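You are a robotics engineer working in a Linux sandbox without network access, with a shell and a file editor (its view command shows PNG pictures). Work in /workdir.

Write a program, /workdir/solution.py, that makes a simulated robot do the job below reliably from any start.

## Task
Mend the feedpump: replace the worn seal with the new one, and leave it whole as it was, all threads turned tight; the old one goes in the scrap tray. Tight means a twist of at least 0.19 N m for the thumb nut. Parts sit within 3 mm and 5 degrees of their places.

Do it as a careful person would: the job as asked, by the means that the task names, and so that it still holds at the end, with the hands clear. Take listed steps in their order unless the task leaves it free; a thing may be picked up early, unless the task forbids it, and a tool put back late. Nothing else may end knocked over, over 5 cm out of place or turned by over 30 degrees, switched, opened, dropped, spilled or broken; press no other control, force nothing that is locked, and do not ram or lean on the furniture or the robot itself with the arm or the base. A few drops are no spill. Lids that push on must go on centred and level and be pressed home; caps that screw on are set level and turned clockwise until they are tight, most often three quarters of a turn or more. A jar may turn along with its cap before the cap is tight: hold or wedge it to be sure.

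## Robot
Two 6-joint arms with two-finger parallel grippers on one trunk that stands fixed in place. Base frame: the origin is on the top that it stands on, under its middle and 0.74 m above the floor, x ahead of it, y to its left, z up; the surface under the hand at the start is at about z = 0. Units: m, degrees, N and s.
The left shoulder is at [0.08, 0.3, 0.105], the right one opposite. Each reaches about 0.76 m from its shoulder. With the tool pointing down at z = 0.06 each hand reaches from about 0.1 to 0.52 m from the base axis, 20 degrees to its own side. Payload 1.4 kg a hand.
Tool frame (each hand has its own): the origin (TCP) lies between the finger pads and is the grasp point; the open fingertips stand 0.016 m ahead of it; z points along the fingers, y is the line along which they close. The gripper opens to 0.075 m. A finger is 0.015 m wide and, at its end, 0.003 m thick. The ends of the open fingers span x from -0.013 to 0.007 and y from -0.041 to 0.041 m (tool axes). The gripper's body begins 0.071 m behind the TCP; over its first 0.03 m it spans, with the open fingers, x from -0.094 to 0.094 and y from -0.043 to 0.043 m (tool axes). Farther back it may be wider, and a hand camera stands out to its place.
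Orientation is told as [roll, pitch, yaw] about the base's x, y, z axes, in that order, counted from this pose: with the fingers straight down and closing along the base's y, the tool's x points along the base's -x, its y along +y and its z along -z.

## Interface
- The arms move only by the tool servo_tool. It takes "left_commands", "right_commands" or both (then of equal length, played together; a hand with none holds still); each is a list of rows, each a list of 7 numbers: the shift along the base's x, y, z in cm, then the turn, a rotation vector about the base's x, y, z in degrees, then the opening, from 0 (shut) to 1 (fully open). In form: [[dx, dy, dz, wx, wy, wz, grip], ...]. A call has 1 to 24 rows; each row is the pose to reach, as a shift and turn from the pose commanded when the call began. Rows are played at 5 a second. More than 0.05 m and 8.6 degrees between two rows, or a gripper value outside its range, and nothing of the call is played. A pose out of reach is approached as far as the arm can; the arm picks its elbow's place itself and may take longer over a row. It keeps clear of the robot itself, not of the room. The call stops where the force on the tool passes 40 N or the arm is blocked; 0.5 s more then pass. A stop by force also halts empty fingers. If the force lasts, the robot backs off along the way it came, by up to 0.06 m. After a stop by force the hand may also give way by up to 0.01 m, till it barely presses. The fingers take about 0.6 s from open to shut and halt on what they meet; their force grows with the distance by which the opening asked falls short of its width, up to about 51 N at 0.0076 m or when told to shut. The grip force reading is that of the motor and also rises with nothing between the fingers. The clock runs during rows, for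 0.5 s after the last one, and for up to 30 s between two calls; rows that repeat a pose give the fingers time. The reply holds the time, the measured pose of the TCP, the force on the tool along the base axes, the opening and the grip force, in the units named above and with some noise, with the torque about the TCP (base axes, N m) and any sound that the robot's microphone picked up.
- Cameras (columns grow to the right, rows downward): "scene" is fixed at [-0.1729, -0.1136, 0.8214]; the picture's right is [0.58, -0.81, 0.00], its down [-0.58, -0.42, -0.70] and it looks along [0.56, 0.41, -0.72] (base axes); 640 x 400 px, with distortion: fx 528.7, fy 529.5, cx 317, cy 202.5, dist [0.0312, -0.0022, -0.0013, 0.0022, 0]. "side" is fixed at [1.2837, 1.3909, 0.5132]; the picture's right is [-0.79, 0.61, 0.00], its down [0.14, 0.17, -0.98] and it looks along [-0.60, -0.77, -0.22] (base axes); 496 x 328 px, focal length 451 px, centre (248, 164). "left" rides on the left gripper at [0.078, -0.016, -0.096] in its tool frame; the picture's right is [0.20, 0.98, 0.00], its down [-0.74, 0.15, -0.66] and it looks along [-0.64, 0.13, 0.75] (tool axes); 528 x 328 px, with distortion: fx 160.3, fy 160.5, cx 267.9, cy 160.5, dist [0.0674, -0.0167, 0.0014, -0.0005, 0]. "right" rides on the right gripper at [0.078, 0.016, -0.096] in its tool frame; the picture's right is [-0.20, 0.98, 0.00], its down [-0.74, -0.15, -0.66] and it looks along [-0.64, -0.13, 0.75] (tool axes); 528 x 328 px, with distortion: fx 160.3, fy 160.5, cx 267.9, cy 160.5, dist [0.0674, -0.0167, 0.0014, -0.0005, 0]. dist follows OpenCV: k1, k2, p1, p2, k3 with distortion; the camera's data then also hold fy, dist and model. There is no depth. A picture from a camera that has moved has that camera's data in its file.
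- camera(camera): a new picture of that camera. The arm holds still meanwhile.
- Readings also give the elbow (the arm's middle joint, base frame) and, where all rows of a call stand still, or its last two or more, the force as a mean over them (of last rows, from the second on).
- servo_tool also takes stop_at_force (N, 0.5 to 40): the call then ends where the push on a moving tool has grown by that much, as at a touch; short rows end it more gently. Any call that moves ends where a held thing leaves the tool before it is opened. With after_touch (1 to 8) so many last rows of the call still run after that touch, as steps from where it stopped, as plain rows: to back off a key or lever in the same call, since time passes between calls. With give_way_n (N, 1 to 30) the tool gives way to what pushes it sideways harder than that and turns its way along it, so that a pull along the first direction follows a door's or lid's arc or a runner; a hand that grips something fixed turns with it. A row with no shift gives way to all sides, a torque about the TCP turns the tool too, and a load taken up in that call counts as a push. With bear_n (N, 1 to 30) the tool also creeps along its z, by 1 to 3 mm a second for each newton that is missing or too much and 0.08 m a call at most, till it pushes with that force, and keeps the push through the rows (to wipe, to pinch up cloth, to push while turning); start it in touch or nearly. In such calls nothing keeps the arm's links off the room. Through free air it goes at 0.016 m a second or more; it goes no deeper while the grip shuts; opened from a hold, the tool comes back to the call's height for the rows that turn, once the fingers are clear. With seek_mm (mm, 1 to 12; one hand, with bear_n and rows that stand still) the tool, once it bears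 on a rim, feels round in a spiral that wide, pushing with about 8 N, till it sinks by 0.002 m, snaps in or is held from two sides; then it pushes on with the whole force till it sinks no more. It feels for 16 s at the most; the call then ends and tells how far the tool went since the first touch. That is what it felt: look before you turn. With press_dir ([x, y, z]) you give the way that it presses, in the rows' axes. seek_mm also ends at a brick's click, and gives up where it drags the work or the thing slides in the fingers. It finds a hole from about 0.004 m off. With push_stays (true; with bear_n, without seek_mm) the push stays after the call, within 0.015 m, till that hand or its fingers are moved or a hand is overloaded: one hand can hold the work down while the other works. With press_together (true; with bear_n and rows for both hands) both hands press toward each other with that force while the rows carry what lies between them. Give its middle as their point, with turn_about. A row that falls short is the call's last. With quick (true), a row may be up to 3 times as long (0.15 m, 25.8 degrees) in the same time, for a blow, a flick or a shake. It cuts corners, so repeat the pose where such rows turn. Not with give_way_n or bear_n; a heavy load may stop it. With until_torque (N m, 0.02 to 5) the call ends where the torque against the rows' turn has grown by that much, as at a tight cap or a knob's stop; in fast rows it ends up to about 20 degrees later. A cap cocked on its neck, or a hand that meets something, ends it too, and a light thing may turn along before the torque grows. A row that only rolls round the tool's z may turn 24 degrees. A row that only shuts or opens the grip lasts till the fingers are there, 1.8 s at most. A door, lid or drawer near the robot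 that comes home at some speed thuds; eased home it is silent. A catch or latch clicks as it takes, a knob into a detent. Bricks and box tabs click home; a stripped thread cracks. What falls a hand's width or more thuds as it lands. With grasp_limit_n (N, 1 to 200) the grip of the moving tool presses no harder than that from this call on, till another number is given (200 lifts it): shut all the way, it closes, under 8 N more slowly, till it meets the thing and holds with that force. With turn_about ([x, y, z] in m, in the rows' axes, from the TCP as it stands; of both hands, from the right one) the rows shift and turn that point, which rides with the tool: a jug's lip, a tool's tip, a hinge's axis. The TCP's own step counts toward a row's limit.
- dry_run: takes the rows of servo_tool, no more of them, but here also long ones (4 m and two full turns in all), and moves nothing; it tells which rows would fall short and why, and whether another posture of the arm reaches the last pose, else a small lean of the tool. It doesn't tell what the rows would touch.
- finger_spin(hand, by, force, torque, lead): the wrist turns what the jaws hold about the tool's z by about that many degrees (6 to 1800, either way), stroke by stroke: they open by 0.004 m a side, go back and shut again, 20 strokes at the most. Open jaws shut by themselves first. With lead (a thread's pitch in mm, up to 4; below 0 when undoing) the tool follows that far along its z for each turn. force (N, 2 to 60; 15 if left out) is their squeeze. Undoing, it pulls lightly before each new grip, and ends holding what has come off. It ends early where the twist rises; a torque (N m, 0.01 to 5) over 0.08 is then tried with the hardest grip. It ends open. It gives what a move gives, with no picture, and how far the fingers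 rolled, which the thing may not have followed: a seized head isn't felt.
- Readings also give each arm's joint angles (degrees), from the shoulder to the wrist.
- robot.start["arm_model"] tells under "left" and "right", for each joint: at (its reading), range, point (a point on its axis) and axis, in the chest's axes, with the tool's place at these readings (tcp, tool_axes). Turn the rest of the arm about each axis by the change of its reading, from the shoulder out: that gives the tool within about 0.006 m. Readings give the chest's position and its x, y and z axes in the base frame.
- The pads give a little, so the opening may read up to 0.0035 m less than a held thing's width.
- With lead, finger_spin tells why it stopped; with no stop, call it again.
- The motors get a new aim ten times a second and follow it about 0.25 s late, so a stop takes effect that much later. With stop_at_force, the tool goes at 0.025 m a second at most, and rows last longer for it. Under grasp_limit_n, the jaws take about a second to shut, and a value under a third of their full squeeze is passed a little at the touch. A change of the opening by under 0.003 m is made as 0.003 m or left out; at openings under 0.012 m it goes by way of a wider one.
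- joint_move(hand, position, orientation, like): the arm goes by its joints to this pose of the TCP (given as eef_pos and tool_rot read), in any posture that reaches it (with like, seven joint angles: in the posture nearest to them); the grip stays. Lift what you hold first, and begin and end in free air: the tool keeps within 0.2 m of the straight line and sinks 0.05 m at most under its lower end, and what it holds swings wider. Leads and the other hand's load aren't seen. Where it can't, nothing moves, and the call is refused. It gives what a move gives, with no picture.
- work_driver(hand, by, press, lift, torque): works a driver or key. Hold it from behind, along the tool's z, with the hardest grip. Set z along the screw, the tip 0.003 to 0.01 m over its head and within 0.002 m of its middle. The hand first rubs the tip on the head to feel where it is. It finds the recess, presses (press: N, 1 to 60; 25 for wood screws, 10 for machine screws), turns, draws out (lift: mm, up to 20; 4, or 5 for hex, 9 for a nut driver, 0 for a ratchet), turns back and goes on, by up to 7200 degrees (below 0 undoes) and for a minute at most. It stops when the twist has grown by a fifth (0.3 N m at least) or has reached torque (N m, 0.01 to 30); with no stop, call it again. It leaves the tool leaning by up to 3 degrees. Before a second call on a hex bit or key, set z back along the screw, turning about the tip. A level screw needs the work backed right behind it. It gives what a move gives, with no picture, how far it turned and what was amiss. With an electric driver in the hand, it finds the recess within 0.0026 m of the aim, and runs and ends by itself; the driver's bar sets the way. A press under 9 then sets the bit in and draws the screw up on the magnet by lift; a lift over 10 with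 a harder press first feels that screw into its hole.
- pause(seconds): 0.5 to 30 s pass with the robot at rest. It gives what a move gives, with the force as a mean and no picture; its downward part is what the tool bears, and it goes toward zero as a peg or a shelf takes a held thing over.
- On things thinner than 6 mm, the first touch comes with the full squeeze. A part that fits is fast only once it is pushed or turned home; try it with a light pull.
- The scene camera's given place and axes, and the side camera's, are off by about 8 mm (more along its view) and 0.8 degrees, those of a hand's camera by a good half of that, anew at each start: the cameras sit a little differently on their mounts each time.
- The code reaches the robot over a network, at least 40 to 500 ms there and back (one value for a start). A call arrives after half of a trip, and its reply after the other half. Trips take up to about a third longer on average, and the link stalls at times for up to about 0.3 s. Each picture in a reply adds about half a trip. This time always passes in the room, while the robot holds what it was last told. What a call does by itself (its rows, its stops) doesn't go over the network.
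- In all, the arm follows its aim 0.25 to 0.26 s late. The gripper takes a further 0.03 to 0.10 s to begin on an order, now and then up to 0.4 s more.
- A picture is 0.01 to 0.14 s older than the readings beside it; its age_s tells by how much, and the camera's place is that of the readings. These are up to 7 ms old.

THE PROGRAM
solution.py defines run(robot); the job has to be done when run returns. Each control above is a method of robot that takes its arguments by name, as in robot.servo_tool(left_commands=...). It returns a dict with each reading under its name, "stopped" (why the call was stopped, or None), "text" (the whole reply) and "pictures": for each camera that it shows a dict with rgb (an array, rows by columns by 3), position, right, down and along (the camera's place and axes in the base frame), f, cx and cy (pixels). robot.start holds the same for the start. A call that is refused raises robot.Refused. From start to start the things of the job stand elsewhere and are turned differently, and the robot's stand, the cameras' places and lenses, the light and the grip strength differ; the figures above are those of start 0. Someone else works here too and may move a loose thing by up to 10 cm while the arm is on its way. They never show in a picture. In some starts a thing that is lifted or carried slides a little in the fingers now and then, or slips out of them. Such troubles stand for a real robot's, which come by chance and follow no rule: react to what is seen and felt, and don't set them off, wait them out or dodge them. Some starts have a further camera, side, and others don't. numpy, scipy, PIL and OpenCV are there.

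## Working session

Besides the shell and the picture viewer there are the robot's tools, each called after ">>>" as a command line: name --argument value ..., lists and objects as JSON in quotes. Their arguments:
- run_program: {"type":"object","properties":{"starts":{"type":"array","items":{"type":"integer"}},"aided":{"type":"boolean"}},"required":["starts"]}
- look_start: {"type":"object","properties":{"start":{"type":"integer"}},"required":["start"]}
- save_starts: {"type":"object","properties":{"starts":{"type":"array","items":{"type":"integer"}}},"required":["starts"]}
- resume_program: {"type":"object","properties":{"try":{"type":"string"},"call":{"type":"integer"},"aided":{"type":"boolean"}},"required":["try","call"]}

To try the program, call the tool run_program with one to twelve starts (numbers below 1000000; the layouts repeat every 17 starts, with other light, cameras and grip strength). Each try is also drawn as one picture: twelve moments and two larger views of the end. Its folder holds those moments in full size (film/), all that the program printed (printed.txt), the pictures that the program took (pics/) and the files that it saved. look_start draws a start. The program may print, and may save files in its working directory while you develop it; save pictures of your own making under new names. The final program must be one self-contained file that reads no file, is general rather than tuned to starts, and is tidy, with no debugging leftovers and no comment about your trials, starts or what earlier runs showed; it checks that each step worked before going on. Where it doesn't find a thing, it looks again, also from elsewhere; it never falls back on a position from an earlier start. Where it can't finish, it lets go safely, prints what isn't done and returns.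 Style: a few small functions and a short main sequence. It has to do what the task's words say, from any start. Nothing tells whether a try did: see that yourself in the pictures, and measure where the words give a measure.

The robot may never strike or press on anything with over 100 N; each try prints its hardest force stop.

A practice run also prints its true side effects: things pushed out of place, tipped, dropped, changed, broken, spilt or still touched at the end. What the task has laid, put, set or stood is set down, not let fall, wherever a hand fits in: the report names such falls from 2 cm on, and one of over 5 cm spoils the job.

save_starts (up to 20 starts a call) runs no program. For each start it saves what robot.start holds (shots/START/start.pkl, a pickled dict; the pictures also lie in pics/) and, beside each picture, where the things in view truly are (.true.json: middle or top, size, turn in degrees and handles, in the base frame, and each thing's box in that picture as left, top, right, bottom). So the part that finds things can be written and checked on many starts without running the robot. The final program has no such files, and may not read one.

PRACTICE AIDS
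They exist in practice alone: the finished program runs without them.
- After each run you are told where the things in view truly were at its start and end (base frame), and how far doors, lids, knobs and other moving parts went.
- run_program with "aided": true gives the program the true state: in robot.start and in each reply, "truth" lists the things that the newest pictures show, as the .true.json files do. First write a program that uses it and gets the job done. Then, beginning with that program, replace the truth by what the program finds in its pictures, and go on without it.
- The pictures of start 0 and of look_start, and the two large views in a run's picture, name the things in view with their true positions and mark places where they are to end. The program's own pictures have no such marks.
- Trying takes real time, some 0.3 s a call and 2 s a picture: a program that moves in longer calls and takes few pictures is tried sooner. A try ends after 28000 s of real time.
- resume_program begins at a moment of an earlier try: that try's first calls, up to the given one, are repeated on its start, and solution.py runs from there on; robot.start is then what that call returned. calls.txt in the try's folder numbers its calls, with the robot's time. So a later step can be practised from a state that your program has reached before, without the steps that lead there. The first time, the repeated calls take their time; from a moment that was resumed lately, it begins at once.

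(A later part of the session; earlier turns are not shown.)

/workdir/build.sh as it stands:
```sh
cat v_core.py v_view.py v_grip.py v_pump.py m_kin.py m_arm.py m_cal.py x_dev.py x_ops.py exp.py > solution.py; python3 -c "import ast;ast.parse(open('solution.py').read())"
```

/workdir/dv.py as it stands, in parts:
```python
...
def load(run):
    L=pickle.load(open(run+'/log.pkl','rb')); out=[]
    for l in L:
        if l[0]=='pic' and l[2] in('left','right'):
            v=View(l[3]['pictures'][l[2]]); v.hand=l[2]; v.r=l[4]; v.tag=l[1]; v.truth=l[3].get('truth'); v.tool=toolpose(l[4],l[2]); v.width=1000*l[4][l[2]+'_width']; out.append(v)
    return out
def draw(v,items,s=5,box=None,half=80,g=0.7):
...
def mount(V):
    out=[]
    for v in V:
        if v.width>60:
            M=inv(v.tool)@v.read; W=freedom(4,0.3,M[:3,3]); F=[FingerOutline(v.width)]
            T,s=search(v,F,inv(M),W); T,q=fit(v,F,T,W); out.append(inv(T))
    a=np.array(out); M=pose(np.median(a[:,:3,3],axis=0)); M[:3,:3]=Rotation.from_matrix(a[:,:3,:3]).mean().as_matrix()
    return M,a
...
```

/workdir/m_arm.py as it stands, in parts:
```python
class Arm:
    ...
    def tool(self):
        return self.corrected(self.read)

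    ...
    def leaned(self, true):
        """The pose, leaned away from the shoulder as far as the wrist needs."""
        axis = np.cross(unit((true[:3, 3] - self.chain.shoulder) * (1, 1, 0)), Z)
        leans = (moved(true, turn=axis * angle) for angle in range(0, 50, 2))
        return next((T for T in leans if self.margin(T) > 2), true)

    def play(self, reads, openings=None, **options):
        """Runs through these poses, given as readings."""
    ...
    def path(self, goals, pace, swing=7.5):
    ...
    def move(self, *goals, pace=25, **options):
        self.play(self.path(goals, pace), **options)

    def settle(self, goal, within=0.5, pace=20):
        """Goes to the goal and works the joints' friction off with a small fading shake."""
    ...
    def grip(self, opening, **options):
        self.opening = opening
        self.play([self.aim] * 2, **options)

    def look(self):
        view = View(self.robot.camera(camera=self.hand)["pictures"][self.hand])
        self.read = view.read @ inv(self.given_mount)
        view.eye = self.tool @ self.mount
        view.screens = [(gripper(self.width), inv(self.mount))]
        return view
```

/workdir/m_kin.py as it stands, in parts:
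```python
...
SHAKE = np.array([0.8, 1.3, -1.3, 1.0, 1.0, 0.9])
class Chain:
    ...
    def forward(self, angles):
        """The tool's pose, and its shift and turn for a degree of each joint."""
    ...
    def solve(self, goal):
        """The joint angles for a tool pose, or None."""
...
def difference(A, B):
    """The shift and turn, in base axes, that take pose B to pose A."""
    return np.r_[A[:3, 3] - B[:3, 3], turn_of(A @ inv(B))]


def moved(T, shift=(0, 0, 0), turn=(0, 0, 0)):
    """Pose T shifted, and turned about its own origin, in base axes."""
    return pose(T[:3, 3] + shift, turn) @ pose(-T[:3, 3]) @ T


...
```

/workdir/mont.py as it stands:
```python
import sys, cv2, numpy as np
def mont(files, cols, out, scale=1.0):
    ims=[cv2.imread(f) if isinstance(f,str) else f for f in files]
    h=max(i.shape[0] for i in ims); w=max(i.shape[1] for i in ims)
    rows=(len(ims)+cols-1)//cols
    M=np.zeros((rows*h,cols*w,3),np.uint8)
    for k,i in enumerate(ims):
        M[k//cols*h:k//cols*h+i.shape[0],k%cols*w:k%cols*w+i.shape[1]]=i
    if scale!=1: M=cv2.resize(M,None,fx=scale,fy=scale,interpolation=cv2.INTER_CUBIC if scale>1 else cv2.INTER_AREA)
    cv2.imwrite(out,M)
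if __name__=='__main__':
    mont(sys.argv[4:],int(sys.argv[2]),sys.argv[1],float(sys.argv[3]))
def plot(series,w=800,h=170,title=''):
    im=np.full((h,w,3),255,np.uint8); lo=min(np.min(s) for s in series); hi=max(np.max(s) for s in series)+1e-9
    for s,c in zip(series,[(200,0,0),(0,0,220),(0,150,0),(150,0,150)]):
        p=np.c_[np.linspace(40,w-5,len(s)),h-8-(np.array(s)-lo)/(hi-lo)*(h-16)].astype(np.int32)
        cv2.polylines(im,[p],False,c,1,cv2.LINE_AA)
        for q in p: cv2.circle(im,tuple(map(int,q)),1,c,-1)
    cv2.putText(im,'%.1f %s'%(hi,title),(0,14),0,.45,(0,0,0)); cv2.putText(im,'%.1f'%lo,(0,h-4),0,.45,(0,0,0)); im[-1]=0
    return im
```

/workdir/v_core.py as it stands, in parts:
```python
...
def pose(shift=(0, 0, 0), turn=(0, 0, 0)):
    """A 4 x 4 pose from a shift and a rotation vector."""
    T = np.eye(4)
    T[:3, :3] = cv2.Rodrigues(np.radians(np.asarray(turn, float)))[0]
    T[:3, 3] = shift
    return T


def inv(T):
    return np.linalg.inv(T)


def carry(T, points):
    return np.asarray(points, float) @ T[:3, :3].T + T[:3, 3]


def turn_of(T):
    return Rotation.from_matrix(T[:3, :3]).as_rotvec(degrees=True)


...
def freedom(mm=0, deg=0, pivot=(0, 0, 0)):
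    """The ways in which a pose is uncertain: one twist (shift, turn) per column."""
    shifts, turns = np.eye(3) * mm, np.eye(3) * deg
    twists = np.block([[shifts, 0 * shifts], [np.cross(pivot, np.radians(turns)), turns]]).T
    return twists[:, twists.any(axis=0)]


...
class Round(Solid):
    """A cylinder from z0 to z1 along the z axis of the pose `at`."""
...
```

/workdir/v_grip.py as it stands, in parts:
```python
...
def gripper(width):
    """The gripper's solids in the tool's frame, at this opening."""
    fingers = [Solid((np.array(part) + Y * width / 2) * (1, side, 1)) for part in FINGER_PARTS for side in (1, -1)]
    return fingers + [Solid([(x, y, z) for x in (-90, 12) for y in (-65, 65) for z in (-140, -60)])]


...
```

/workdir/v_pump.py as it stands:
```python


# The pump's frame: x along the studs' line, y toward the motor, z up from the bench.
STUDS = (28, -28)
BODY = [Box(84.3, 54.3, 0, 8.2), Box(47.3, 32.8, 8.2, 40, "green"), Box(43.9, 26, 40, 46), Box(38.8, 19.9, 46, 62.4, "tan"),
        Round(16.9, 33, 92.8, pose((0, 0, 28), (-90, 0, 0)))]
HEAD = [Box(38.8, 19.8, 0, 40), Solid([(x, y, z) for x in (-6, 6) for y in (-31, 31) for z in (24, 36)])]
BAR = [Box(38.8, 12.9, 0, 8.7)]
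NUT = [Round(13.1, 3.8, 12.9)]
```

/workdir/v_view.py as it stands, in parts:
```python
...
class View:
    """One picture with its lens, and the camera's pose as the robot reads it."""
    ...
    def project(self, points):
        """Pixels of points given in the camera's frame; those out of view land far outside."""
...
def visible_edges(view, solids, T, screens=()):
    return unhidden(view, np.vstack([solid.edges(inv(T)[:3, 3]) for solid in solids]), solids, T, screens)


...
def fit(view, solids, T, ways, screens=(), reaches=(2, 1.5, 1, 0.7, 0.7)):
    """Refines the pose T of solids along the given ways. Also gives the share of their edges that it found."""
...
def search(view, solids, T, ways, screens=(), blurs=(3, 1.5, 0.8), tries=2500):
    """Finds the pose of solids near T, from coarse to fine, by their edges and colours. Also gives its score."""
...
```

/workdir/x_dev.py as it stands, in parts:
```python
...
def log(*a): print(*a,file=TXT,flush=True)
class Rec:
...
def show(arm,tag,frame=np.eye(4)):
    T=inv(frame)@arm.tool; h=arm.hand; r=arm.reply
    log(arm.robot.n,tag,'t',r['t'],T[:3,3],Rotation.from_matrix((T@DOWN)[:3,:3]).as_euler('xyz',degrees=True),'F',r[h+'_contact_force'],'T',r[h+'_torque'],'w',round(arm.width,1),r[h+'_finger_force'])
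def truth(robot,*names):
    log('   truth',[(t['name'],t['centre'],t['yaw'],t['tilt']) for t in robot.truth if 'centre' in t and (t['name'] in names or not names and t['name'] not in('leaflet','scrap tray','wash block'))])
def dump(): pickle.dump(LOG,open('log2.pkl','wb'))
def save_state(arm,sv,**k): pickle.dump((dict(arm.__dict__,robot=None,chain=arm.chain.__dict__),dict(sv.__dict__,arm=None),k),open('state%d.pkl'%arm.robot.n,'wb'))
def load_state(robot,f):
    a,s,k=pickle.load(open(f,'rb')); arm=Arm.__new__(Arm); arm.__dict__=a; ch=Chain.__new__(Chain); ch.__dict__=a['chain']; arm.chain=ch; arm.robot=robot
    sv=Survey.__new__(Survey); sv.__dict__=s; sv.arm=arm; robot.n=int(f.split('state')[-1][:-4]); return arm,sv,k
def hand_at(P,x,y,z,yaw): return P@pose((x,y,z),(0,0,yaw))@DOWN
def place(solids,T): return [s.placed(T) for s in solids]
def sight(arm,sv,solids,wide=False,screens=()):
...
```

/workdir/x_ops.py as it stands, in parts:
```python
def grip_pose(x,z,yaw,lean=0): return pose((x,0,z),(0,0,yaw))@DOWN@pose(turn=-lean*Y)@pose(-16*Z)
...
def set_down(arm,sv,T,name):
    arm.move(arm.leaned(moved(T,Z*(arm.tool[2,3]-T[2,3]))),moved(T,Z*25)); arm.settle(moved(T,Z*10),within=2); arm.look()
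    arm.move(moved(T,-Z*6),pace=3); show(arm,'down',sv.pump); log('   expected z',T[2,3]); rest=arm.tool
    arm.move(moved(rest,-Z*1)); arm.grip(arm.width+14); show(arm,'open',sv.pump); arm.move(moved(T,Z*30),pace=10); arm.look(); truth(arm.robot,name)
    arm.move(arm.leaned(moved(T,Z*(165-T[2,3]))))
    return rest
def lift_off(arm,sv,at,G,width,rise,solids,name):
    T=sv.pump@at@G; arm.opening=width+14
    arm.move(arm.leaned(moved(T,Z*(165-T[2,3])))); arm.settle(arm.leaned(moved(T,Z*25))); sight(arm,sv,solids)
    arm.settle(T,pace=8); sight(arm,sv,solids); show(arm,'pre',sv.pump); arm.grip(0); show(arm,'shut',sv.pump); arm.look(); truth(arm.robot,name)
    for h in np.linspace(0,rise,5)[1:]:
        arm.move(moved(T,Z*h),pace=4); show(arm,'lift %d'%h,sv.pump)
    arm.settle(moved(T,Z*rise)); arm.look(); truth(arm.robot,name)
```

View /workdir/tmp/a.png

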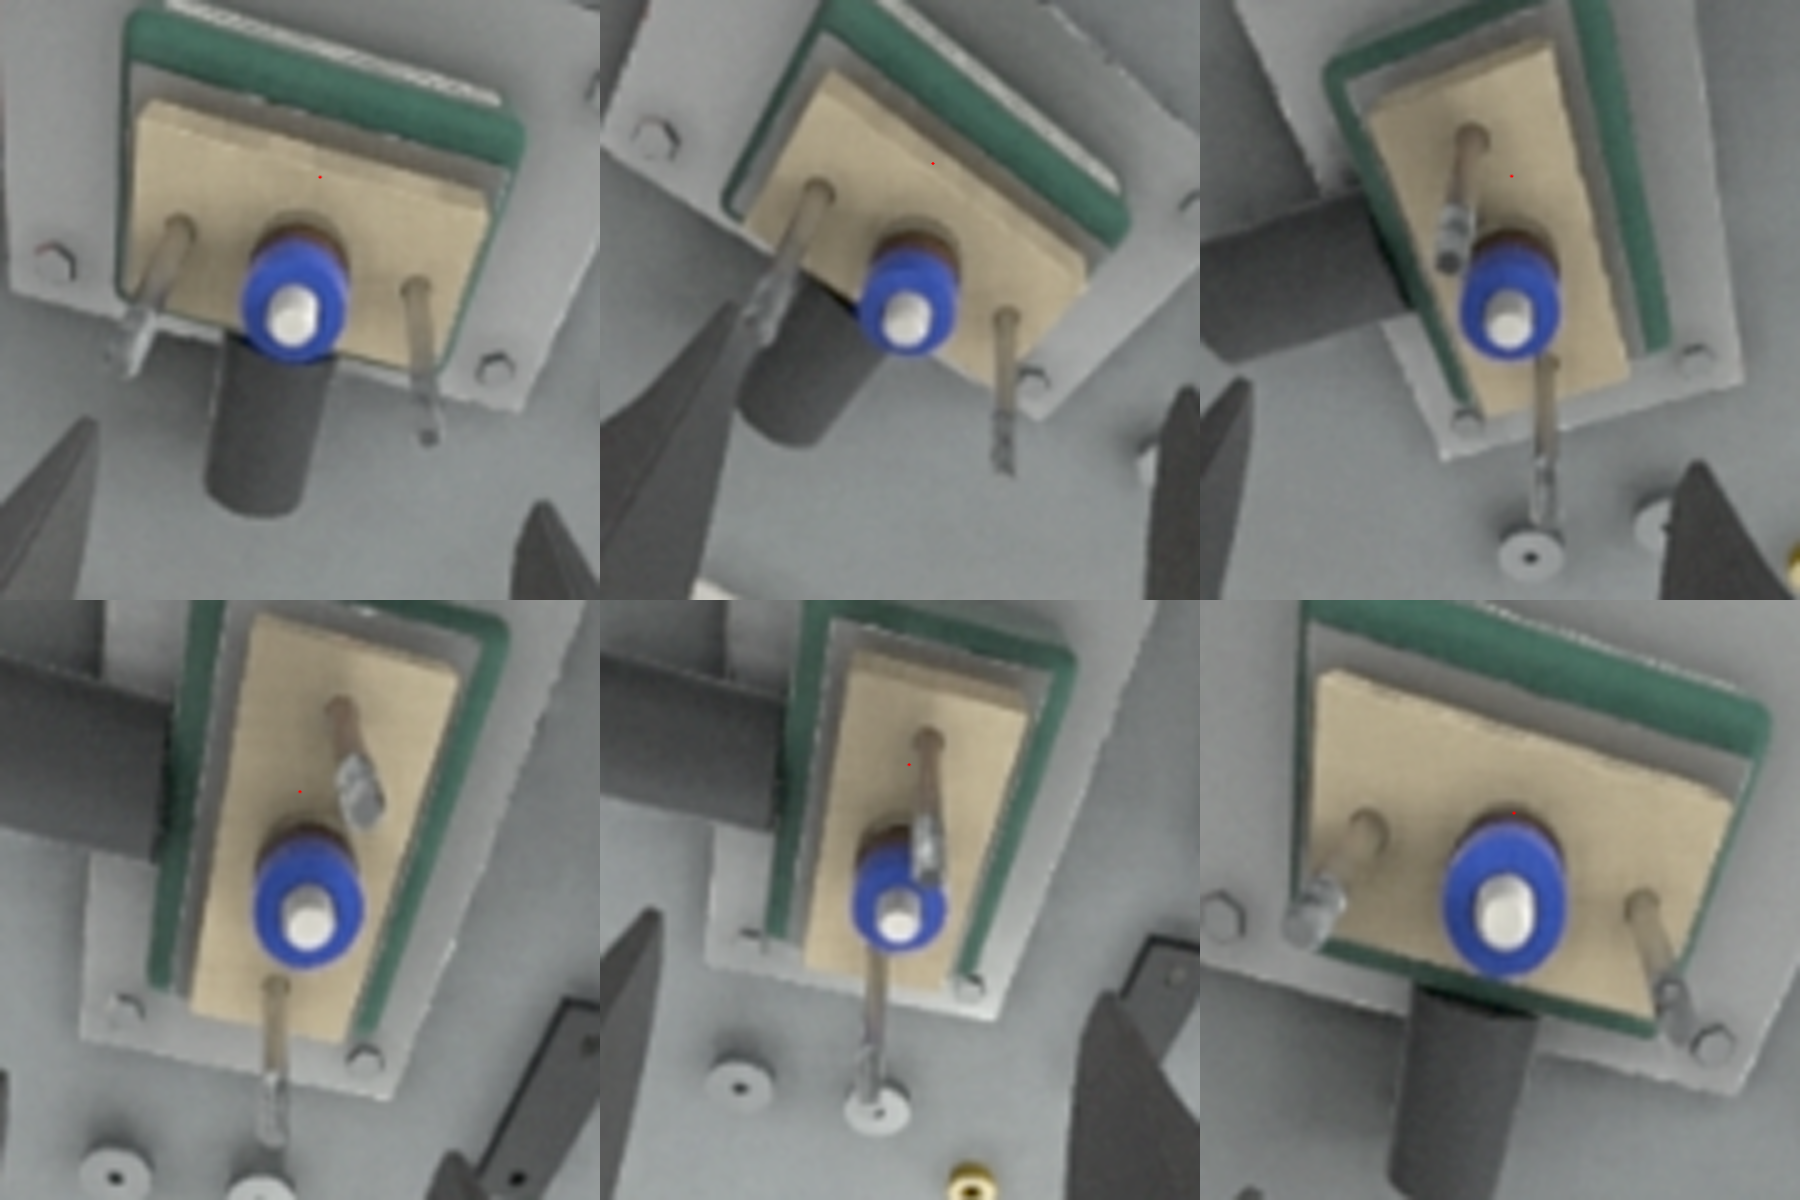

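```bash
cd /workdir && cat > tmp/v1.py <<'E'
import sys; sys.path.insert(0,'/workdir')
exec(open('/workdir/dv.py').read()); exec(open('/workdir/v_pump.py').read())
L=pickle.load(open('runs/010_start1/log2.pkl','rb'))
ims=[]
S=[Round(4.5,89,101),Round(11,80,89),Round(2.5,62,125,pose((28,0,0))),Round(2.5,62,125,pose((-28,0,0)))]
for i,(name,tag,k,r,ctx) in enumerate(L):
    if name=='camera' and i>=len(L)-12:
        v=View(r['pictures']['left']); tool,P,mnt,w=ctx
        T=inv(tool@mnt)@P; sc=[(gripper(w),inv(mnt))]
        T,q=fit(v,BODY,T,freedom(1.5,.4,(0,0,140)),sc)
        c=v.project(carry(T,[0,0,90]))
        ims.append(draw(v,[(visible_edges(v,S,T)[::2],T)],s=7,box=c,half=45))
mont(ims,3,'tmp/a.png')
E
python3 tmp/v1.py
```

```text
(no output)
```

View /workdir/tmp/a.png

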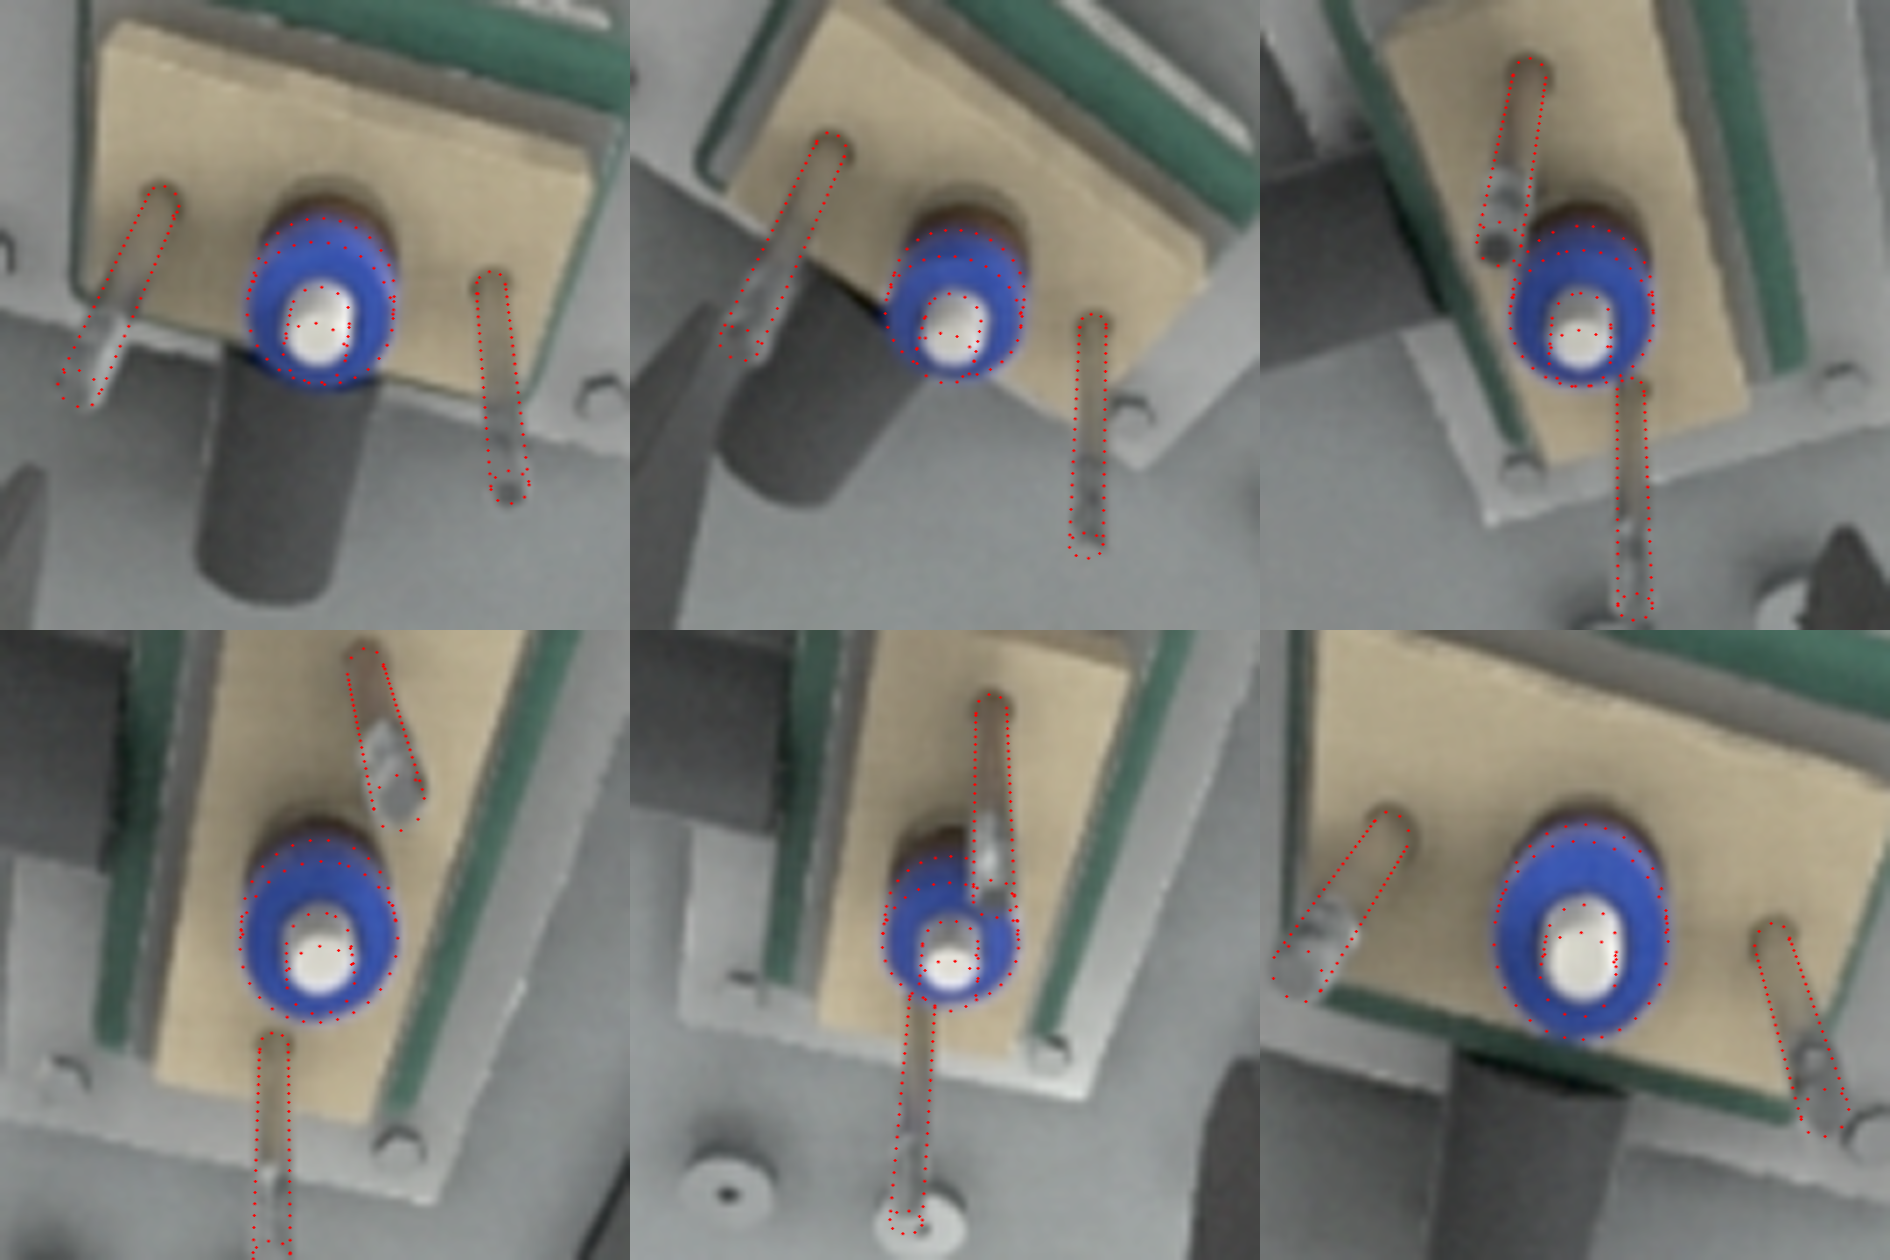

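```bash
cd /workdir && cat > tmp/v2.py <<'E'
import sys; sys.path.insert(0,'/workdir')
exec(open('/workdir/dv.py').read()); exec(open('/workdir/v_pump.py').read())
L=pickle.load(open('runs/010_start1/log2.pkl','rb'))
ims=[]
for i,(name,tag,k,r,ctx) in enumerate(L):
    if name=='camera' and i+23 in (43,48,54,84,86,100,106,112,130,136,141,147,148,35,37,41,42,47,46,52,53,59,60,85,99,101,107,111,113,135,137,142,146):
        v=View(r['pictures']['left']); tool,P,mnt,w=ctx
        T=inv(mnt)
        c=v.project(carry(T,[0,0,15]))
        im=draw(v,[(np.zeros((1,6)),T)],s=4,box=c,half=55); cv2.putText(im,str(i+23),(5,20),0,.7,(0,0,255),2); ims.append(im)
print([i+23 for i,l in enumerate(L) if l[0]=='camera'])
mont(ims,4,'tmp/a.png')
E
python3 tmp/v2.py
```

```text
[26, 43, 47, 52, 58, 74, 78, 83, 89, 93, 95, 103, 107, 112, 115, 117, 119, 124, 128, 130, 138, 142, 147, 150, 152, 154, 156, 158, 160]
```

View /workdir/tmp/a.png

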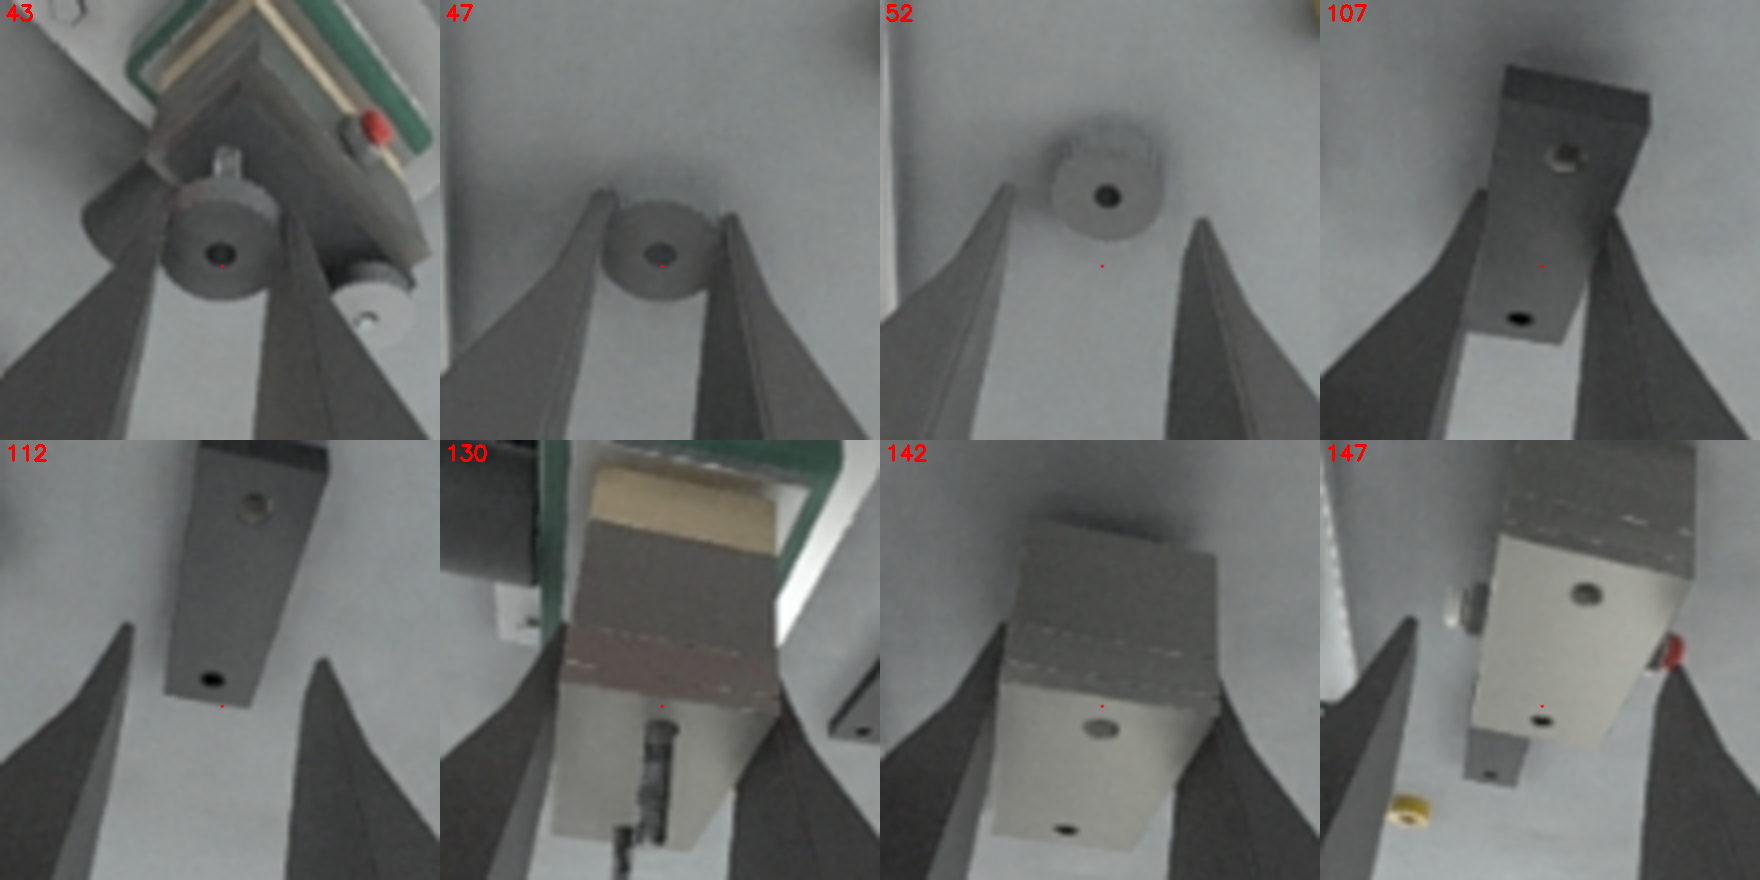

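```bash
cd /workdir
cat >> v_pump.py <<'E'
PLUNGER = [Round(4.5, 70, 99)]
COLLAR = [Round(11, 0, 9, colour="blue")]
SEAL = [Round(10.5, 0, 10, colour="yellow")]
WORN = [Round(10.5, 0, 10)]
E
cat >> x_ops.py <<'E'
def tpose(robot,name,k=0):
    t=[t for t in robot.truth if t['name']==name][k]; return pose((t['centre'][0]*1000,t['centre'][1]*1000,0),(0,0,t['yaw']))
def in_hand(arm,v,solids,G,tag=''):
    T=inv(arm.mount)@inv(G); sc=v.screens
    Wt=freedom((1.5,0.3,0.7),(0.3,1,0.3)); R=G[:3,:3]; W=np.vstack([R@Wt[:3],R@Wt[3:]])
    T,s=search(v,solids,T,W,sc,blurs=(1.5,0.8),tries=600); T,q=fit(v,solids,T,W,sc)
    G2=inv(arm.mount@T); log(arm.robot.n,'  in hand',tag,'q=%.2f'%q,'shift in tool',(inv(G2)-inv(G))[:3,3],'turn',turn_of(inv(G2)@G))
    return G2
def locate(arm,solids,at,tag='',mm=3):
    v=arm.look(); T=inv(v.eye)@at; W=freedom((mm,mm,0.7),(0,0,0) if isinstance(solids[0],Round) else (0,0,2))
    T,s=search(v,solids,T,W,v.screens,tries=800); T,q=fit(v,solids,T,W,v.screens); log(arm.robot.n,'  locate',tag,'q=%.2f'%q,difference(v.eye@T,at))
    return v.eye@T
def glide(arm,goal,pace=1.5,amp=0.7,**k):
    reads=arm.path([goal],pace); shake=arm.chain.forward(arm.chain.solve(reads[-1]))[1]@SHAKE
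    arm.play([moved(T,*(shake*amp*(-1)**i).reshape(2,3)) for i,T in enumerate(reads)]+reads[-1:],**k)
def align(arm,sv,at,G,part,solids,tag):
    for k in range(4):
        arm.settle(arm.leaned(sv.pump@at@G),pace=15)
        v=sight(arm,sv,solids,screens=[(part,inv(arm.mount)@inv(G))]); G=in_hand(arm,v,part,G,tag)
        e=difference(inv(sv.pump)@arm.tool@inv(G),at); log('   align err',e); truth(arm.robot,tag)
        if np.hypot(*e[:2])<0.6: break
    return G
E
cat > exp.py <<'E'
def run(robot):
    robot=Rec(robot)
    try: main(robot)
    finally: dump()
def main(robot):
    arm,sv,ex=load_state(robot,'/workdir/runs/010_start1/state160.pkl'); rests=ex['rests']
    robot.ctx=lambda:(arm.tool,sv.pump,arm.mount,arm.width)
    G=grip_pose(0,2,180,0)
    lift_off(arm,sv,pose(Z*80),G,22,48,BODY,'seal collar'); in_hand(arm,arm.look(),COLLAR,G)
    rests['collar']=set_down(arm,sv,sv.pump@pose((110,-90,0))@G,'seal collar')
    for a in [(0,0,145,150),(0,35,145,90)]:
        arm.move(arm.leaned(hand_at(sv.pump,*a))); sight(arm,sv,BODY); truth(robot)
    save_state(arm,sv,rests=rests)
    G=grip_pose(0,2.5,180,0)
    lift_off(arm,sv,pose(Z*70),G,21,58,BODY,'worn seal'); in_hand(arm,arm.look(),WORN,G)
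    set_down(arm,sv,sv.pump@pose((200,0,4))@G,'worn seal')
    arm.opening=40
    for a in [(0,0,145,150),(0,35,145,90)]:
        arm.move(arm.leaned(hand_at(sv.pump,*a))); sight(arm,sv,BODY); truth(robot)
    save_state(arm,sv,rests=rests)
    at=pose(tpose(robot,'new seal')[:3,3],turn_of(sv.pump))
    arm.move(arm.leaned(at@pose(Z*130)@G)); arm.settle(at@pose(Z*30)@G); at=locate(arm,SEAL,at,mm=6)
    arm.settle(at@G,pace=8); at=locate(arm,SEAL,at); arm.settle(at@G); arm.grip(0); show(arm,'shut',sv.pump)
    arm.move(at@pose(Z*20)@G,pace=8); G=in_hand(arm,arm.look(),SEAL,G)
    arm.move(arm.leaned(at@pose(Z*130)@G),arm.leaned(sv.pump@pose(Z*130)@G))
    G=align(arm,sv,pose(Z*103),G,SEAL,BODY,'new seal')
    save_state(arm,sv,rests=rests,G=G)
    for z in (95,85,76,70,64,58):
        glide(arm,sv.pump@pose(Z*z)@G); show(arm,'z=%d'%z,sv.pump); arm.look(); truth(robot,'new seal')
E
sh build.sh
```

```text
(no output)
```

>>> resume_program --try "010_start1" --call 160 --aided true

```text
start 1: the program ran to its end; ended at 559 s after 103 calls; force stops 0; side effects: pmp seal is still touched; picture: runs/011_start1/film.png
truly, at the start (base frame, m): wash block middle [0.322, 0.202, 0.054], turned -135.0 degrees; new seal middle [0.398, 0.379, 0.005], turned -47.0 degrees; pump head middle [0.322, 0.202, 0.082], turned -135.0 degrees; clamp bar middle [0.322, 0.202, 0.107], turned -135.0 degrees; thumb nut middle [0.342, 0.221, 0.117], turned -135.0 degrees; thumb nut middle [0.302, 0.182, 0.117], turned -135.0 degrees; pmp scrap top [0.18, 0.06, 0.004], turned -135.0 degrees; scrap tray middle [0.18, 0.06, 0.013], turned -135.0 degrees; leaflet middle [0.526, -0.042, 0.133], turned -144.0 degrees
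truly, at the end (base frame, m): wash block middle [0.321, 0.202, 0.054], turned -135.0 degrees; support ring middle [0.321, 0.202, 0.066], turned -135.0 degrees; new seal middle [0.322, 0.201, 0.075], turned -47.0 degrees; seal collar middle [0.18, 0.184, 0.005], turned -135.0 degrees; pump head middle [0.214, 0.262, 0.02], turned -135.0 degrees; clamp bar middle [0.298, 0.334, 0.005], turned -135.0 degrees; thumb nut middle [0.444, 0.272, 0.007], turned 85.0 degrees; thumb nut middle [0.404, 0.311, 0.007], turned 84.0 degrees; worn seal middle [0.183, 0.059, 0.009], turned -134.0 degrees; pmp scrap top [0.18, 0.06, 0.004], turned -135.0 degrees; scrap tray middle [0.18, 0.06, 0.013], turned -135.0 degrees; leaflet middle [0.526, -0.042, 0.133], turned -144.0 degrees
```

```bash
cd /workdir && cut -c1-220 runs/011_start1/log.txt | grep -v "support ring"
```

```text
165   sight q=0.73 change [ 0.4   1.47  0.2  -0.25  0.23 -0.2 ] bias [ 0.77 -0.03 -0.12  0.22 -0.07  0.04]
169   sight q=0.71 change [-0.48 -0.17  0.27 -0.04  0.01  0.09] bias [ 0.88  0.41  0.13  0.25 -0.05  0.13]
169 pre t 396.7 [-0.22 -0.01 97.91] [   0.      0.04 -179.91] F [-0.8, -0.3, -0.3] T [0.02, -0.06, 0.01] w 36.0 0.1
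170 shut t 398.3 [-0.74 -0.19 98.21] [  -0.15    0.03 -179.93] F [-0.8, 0.9, 0.5] T [-0.02, -0.03, 0.01] w 20.6 56.3
   truth [('seal collar', [0.322, 0.201, 0.085], -135.0, 0)]
172 lift 12 t 399.7 [ -0.56  -1.1  106.69] [   0.24    0.25 -179.94] F [-0.4, 0.4, -1.7] T [-0.01, -0.08, 0.0] w 20.6 56.3
173 lift 24 t 400.9 [ -0.73   0.04 119.51] [  0.15   0.15 179.96] F [-0.6, 0.4, -1.6] T [0.0, -0.04, 0.02] w 20.6 56.2
174 lift 36 t 402.4 [ -0.47  -0.11 131.1 ] [  0.24   0.25 179.96] F [-0.9, -0.5, -1.4] T [0.02, -0.06, 0.01] w 20.6 55.8
175 lift 48 t 403.8 [ -0.92   0.18 143.12] [ -0.05   0.04 179.97] F [1.1, 0.7, -1.4] T [-0.03, -0.05, 0.01] w 20.6 55.5
   truth [('seal collar', [0.321, 0.201, 0.133], -136.0, 0)]
180   in hand  q=0.87 shift in tool [-0.62  0.11  0.98] turn [0.08 0.37 0.05]
184 down t 421.3 [111.21 -88.49  19.94] [  -0.54    0.41 -179.84] F [-1.8, -0.9, 5.6] T [0.3, -0.05, 0.01] w 20.6 56.1
   expected z 18.0
186 open t 423.5 [111.79 -88.49  20.14] [  -0.55    0.51 -179.74] F [0.6, -0.4, 1.1] T [0.0, 0.02, -0.04] w 34.7 0.1
   truth [('seal collar', [0.18, 0.184, 0.005], -135.0, 0)]
191   sight q=0.73 change [ 1.69  1.    0.25 -0.12 -0.2  -0.24] bias [ 0.38 -1.43  0.37  0.17  0.17 -0.11]
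193   sight q=0.74 change [-1.63 -0.79 -0.98 -0.21 -0.24  0.34] bias [ 0.84  0.2  -0.53  0.13  0.47  0.21]
196   sight q=0.69 change [ 0.25  0.4   0.66 -0.1   0.44 -0.11] bias [ 0.7  -0.24  0.11  0.51  0.23  0.09]
200   sight q=0.65 change [ 0.13 -0.2   0.04  0.31  0.03 -0.12] bias [ 0.25 -0.14  0.16  0.29 -0.   -0.03]
200 pre t 448.2 [ 0.13 -0.38 89.28] [ -0.14   0.02 179.59] F [-0.3, -0.2, -0.9] T [0.0, 0.0, 0.01] w 34.7 0.0
201 shut t 449.9 [-0.21 -0.   89.4 ] [ -0.32  -0.01 179.54] F [-0.9, 0.2, 0.8] T [-0.01, -0.05, 0.03] w 19.6 56.3
   truth [('worn seal', [0.322, 0.202, 0.075], -135.0, 0)]
203 lift 14 t 451.5 [ -0.66  -0.14 100.89] [ -0.02   0.1  179.63] F [-1.8, 0.9, -2.3] T [0.0, -0.03, 0.03] w 19.6 56.1
204 lift 29 t 452.9 [ -1.22   1.7  116.11] [ -0.22  -0.01 179.43] F [-0.4, 0.3, -2.0] T [0.0, -0.05, 0.03] w 19.6 55.9
205 lift 43 t 454.3 [ -1.32   1.77 129.31] [ -0.22  -0.01 179.43] F [-2.0, 0.4, -0.8] T [-0.03, -0.06, 0.02] w 19.6 56.7
206 lift 58 t 455.7 [ -1.4    2.26 144.32] [ -0.41  -0.11 179.34] F [-1.2, 1.2, -1.3] T [-0.04, -0.06, 0.0] w 19.6 56.7
   truth [('worn seal', [0.323, 0.202, 0.132], -135.0, 0)]
209   in hand  q=0.74 shift in tool [-0.41  0.05  0.68] turn [ 0.1   0.35 -0.1 ]
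213 down t 467.3 [199.81   0.98  24.7 ] [  -0.64    0.11 -179.96] F [-1.0, 1.5, 4.5] T [0.06, 0.04, 0.01] w 19.6 56.4
   expected z 22.5
215 open t 469.3 [200.1    0.98  25.1 ] [  -0.74    0.11 -179.96] F [0.6, 0.0, 0.1] T [0.0, 0.03, 0.0] w 33.6 0.0
   truth [('worn seal', [0.183, 0.059, 0.009], -134.0, 0)]
220   sight q=0.71 change [ 0.73  0.17  0.03 -0.   -0.08 -0.03] bias [-0.12 -0.68  0.2   0.22  0.06 -0.05]
222   sight q=0.73 change [-2.49  0.88 -0.65 -0.35 -0.2   0.34] bias [ 1.99  0.36 -0.41  0.3   0.44  0.27]
227   locate  q=0.83 [ 5.26  5.8   0.2   0.   -0.    0.  ]
230   locate  q=0.79 [ 0.17 -0.4   0.26  0.   -0.    0.  ]
234 shut t 508.2 [-180.71  -69.18   17.94] [  0.08   0.14 179.75] F [-0.5, 0.3, 0.8] T [-0.02, -0.03, -0.01] w 19.6 56.5
236   in hand  q=0.72 shift in tool [-1.63  0.3   0.09] turn [-0.15  0.64  0.23]
241   sight q=0.71 change [ 1.58 -0.45  0.69 -0.02  0.19 -0.21] bias [ 0.49 -0.48  0.27  0.41  0.31  0.04]
241   in hand new seal q=0.64 shift in tool [-0.47  0.07  0.65] turn [ 0.03  0.31 -0.02]
   align err [ 1.18 -0.05 -0.63 -0.11 -0.24 -0.08]
   truth [('new seal', [0.319, 0.2, 0.11], -47.0, 1)]
245   sight q=0.72 change [-0.27  0.14 -0.13  0.11  0.05 -0.01] bias [ 0.68 -0.44  0.12  0.36  0.17  0.02]
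245   in hand new seal q=0.68 shift in tool [ 0.05 -0.    0.14] turn [-0.09  0.03  0.11]
   align err [ 0.23  0.69  0.51 -0.12 -0.01 -0.23]
   truth [('new seal', [0.321, 0.2, 0.111], -47.0, 1)]
248   sight q=0.72 change [ 0.34  0.22  0.08 -0.05 -0.04 -0.  ] bias [ 0.57 -0.73  0.21  0.36  0.22  0.02]
248   in hand new seal q=0.61 shift in tool [-0.25  0.04  0.25] turn [-0.05  0.17  0.03]
   align err [ 0.72  0.43  0.1  -0.22 -0.31  0.1 ]
   truth [('new seal', [0.32, 0.2, 0.111], -47.0, 1)]
251   sight q=0.72 change [ 0.05 -0.16 -0.01  0.03 -0.02  0.02] bias [ 0.34 -0.56  0.19  0.29  0.19  0.05]
251   in hand new seal q=0.65 shift in tool [ 0.06 -0.01  0.06] turn [-0.01 -0.01  0.08]
   align err [ 0.42 -0.21  0.39 -0.01 -0.15 -0.12]
   truth [('new seal', [0.32, 0.2, 0.111], -47.0, 1)]
252 z=95 t 547.3 [  2.81  -0.51 116.44] [  -0.44   -1.02 -179.83] F [-0.3, 0.7, -0.1] T [0.02, 0.01, 0.01] w 19.6 55.9
   truth [('new seal', [0.319, 0.201, 0.104], -47.0, 1)]
254 z=85 t 549.7 [  1.3    0.94 106.82] [  -0.33   -1.72 -179.63] F [0.7, 0.2, -0.4] T [0.03, 0.03, 0.03] w 19.6 55.8
   truth [('new seal', [0.322, 0.202, 0.095], -47.0, 2)]
256 z=76 t 552.2 [ 1.56  1.42 97.41] [  -0.44   -1.62 -179.53] F [1.6, 0.1, 0.2] T [0.01, 0.01, -0.02] w 19.6 55.9
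   truth [('new seal', [0.322, 0.202, 0.085], -47.0, 2)]
258 z=70 t 554.2 [ 1.47  0.95 91.3 ] [  -0.24   -1.51 -179.33] F [-0.1, 0.2, -0.1] T [0.03, -0.02, 0.02] w 19.6 55.7
   truth [('new seal', [0.322, 0.202, 0.079], -46.0, 2)]
260 z=64 t 556.2 [ 1.73  1.12 87.3 ] [  -0.53   -1.52 -179.73] F [0.3, 0.4, 1.1] T [-0.05, -0.01, -0.02] w 19.6 56.2
   truth [('new seal', [0.322, 0.201, 0.075], -47.0, 2)]
262 z=58 t 558.2 [ 1.87  1.25 87.09] [  -1.23   -1.55 -179.71] F [2.9, -0.1, 6.7] T [0.06, 0.09, 0.0] w 19.6 55.9
   truth [('new seal', [0.322, 0.201, 0.075], -47.0, 2)]
```

```bash
cd /workdir
python3 - <<'E'
s=open('/workdir/x_ops.py').read()
s=s.replace("Wt=freedom((1.5,0.3,0.7),(0.3,1,0.3))","Wt=freedom((1.5,0.3,0.0),(0,0,0) if isinstance(solids[0],Round) else (0.3,1,0.3))")
s=s.replace("W=freedom((mm,mm,0.7),","W=freedom((mm,mm,0.0),")
s+='''
def pick(arm,sv,at,G,solids,width,name,touch=True):
    arm.opening=width+14
    arm.move(arm.leaned(moved(arm.tool,Z*(165-arm.tool[2,3]))),arm.leaned(moved(at@G,Z*(165-(at@G)[2,3])))); arm.settle(at@pose(Z*30)@G,within=2); at=locate(arm,solids,at,name,mm=5)
    arm.settle(at@pose(Z*3)@G,pace=8); at=locate(arm,solids,at,name)
    if touch:
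        glide(arm,at@pose(-Z*8)@G,amp=0.5); show(arm,'touch',sv.pump); dz=(arm.tool-at@G)[2,3]; log('   dz',dz)
        at=pose(Z*(arm.tool[2,3]-(grip_pose(0,0,0,0) if abs(G[2,2])>0.999 else G)[2,3]-at[2,3]))@at
        arm.settle(at@G)
    else: arm.settle(at@G)
    G=inv(at)@arm.tool
    arm.grip(0); show(arm,'shut',sv.pump)
    arm.move(at@pose(Z*20)@G,pace=8); G=in_hand(arm,arm.look(),solids,G); truth(arm.robot,name)
    return G
def put_on(arm,sv,at,top,G,part,solids,name,extra=8):
    arm.move(arm.leaned(moved(arm.tool,Z*(132+G[2,3]-arm.tool[2,3]))),arm.leaned(sv.pump@pose((at[0,3],0,132))@G))
    G=align(arm,sv,pose((at[0,3],0,top+3)),G,part,solids,name)
    save_state(arm,sv,rests=RESTS,G=G)
    for z in [top-5,top-12]+list(np.arange(top-24,at[2,3],-12))+[at[2,3]-extra]:
        glide(arm,sv.pump@pose((at[0,3],0,z))@G); show(arm,'z=%d is %.1f'%(z,(arm.tool@inv(G))[2,3]),sv.pump)
        if z==top-12: arm.look(); truth(arm.robot,name)
    return G
def let_go(arm,sv,name):
    rest=arm.tool; arm.move(moved(rest,-Z*1)); arm.grip(arm.width+14); arm.move(arm.leaned(moved(rest,Z*(150-rest[2,3]))),pace=10); arm.look(); truth(arm.robot,name)
RESTS={}
'''
open('/workdir/x_ops.py','w').write(s)
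E
cat > exp.py <<'E'
def run(robot):
    robot=Rec(robot)
    try: main(robot)
    finally: dump()
def main(robot):
    arm,sv,ex=load_state(robot,'/workdir/runs/011_start1/state251.pkl'); RESTS.update(ex['rests']); G=ex['G']
    robot.ctx=lambda:(arm.tool,sv.pump,arm.mount,arm.width)
    glide(arm,sv.pump@pose(Z*61)@G); show(arm,'down',sv.pump); let_go(arm,sv,'new seal')
    G=grip_pose(0,1,180,0)
    G=pick(arm,sv,sv.pump@pose((111,-88.5,0)),G,COLLAR,22,'collar')
    put_on(arm,sv,pose(Z*80),99,G,COLLAR,BODY,'seal collar'); let_go(arm,sv,'seal collar')
    G=grip_pose(21,19,180,20)
    G=pick(arm,sv,sv.pump@pose((35,-120,0)),G,HEAD,40,'pump head',False)
    put_on(arm,sv,pose(Z*62.2),124,G,HEAD,BODY,'pump head'); let_go(arm,sv,'pump head')
    S=BODY+place(HEAD,pose(Z*62.2))
    G=grip_pose(4,3.5,180,15)
    G=pick(arm,sv,sv.pump@pose((-75,-110,0)),G,BAR,26,'clamp bar',False)
    put_on(arm,sv,pose(Z*102.1),124,G,BAR,S,'clamp bar'); let_go(arm,sv,'clamp bar')
    S=S+place(BAR,pose(Z*102.1))
    G=grip_pose(0,1,90,0)
    G=pick(arm,sv,sv.pump@pose((-135,-20,0)),G,NUT,26,'thumb nut')
    arm.move(arm.leaned(moved(arm.tool,Z*(152-arm.tool[2,3]))),arm.leaned(sv.pump@pose((28,0,135))@G))
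    G=align(arm,sv,pose((28,0,127)),G,NUT,S,'thumb nut')
    save_state(arm,sv,rests=RESTS,G=G)
    for z in (120,115,110):
        glide(arm,sv.pump@pose((28,0,z))@G); show(arm,'z=%d is %.1f'%(z,(arm.tool@inv(G))[2,3]),sv.pump); arm.look(); truth(arm.robot,'thumb nut')
E
sh build.sh
```

```text
(no output)
```

>>> resume_program --try "011_start1" --call 251 --aided true

```text
start 1: the program ran to its end; ended at 829 s after 138 calls; force stops 1, the hardest at 41 N; side effects: pmp seal on the floor; pmp nut is still touched; picture: runs/012_start1/film.png
truly, at the start (base frame, m): wash block middle [0.322, 0.202, 0.054], turned -135.0 degrees; new seal middle [0.398, 0.379, 0.005], turned -47.0 degrees; pump head middle [0.322, 0.202, 0.082], turned -135.0 degrees; clamp bar middle [0.322, 0.202, 0.107], turned -135.0 degrees; thumb nut middle [0.342, 0.221, 0.117], turned -135.0 degrees; thumb nut middle [0.302, 0.182, 0.117], turned -135.0 degrees; pmp scrap top [0.18, 0.06, 0.004], turned -135.0 degrees; scrap tray middle [0.18, 0.06, 0.013], turned -135.0 degrees; leaflet middle [0.526, -0.042, 0.133], turned -144.0 degrees
truly, at the end (base frame, m): wash block middle [0.322, 0.202, 0.054], turned -134.0 degrees; support ring middle [0.322, 0.202, 0.066], turned -134.0 degrees; new seal middle [-2.446, 7.413, -0.735], turned 131.0 degrees; seal collar middle [0.322, 0.201, 0.075], turned -134.0 degrees; pump head middle [0.219, 0.265, 0.027], turned -101.0 degrees; clamp bar middle [0.321, 0.202, 0.101], turned -135.0 degrees; thumb nut middle [0.444, 0.272, 0.007], turned 85.0 degrees; thumb nut middle [0.302, 0.182, 0.123], turned 85.0 degrees; worn seal middle [0.183, 0.059, 0.009], turned -134.0 degrees; pmp scrap top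 [0.18, 0.06, 0.004], turned -135.0 degrees; scrap tray middle [0.18, 0.06, 0.013], turned -135.0 degrees; leaflet middle [0.526, -0.042, 0.133], turned -144.0 degrees
```

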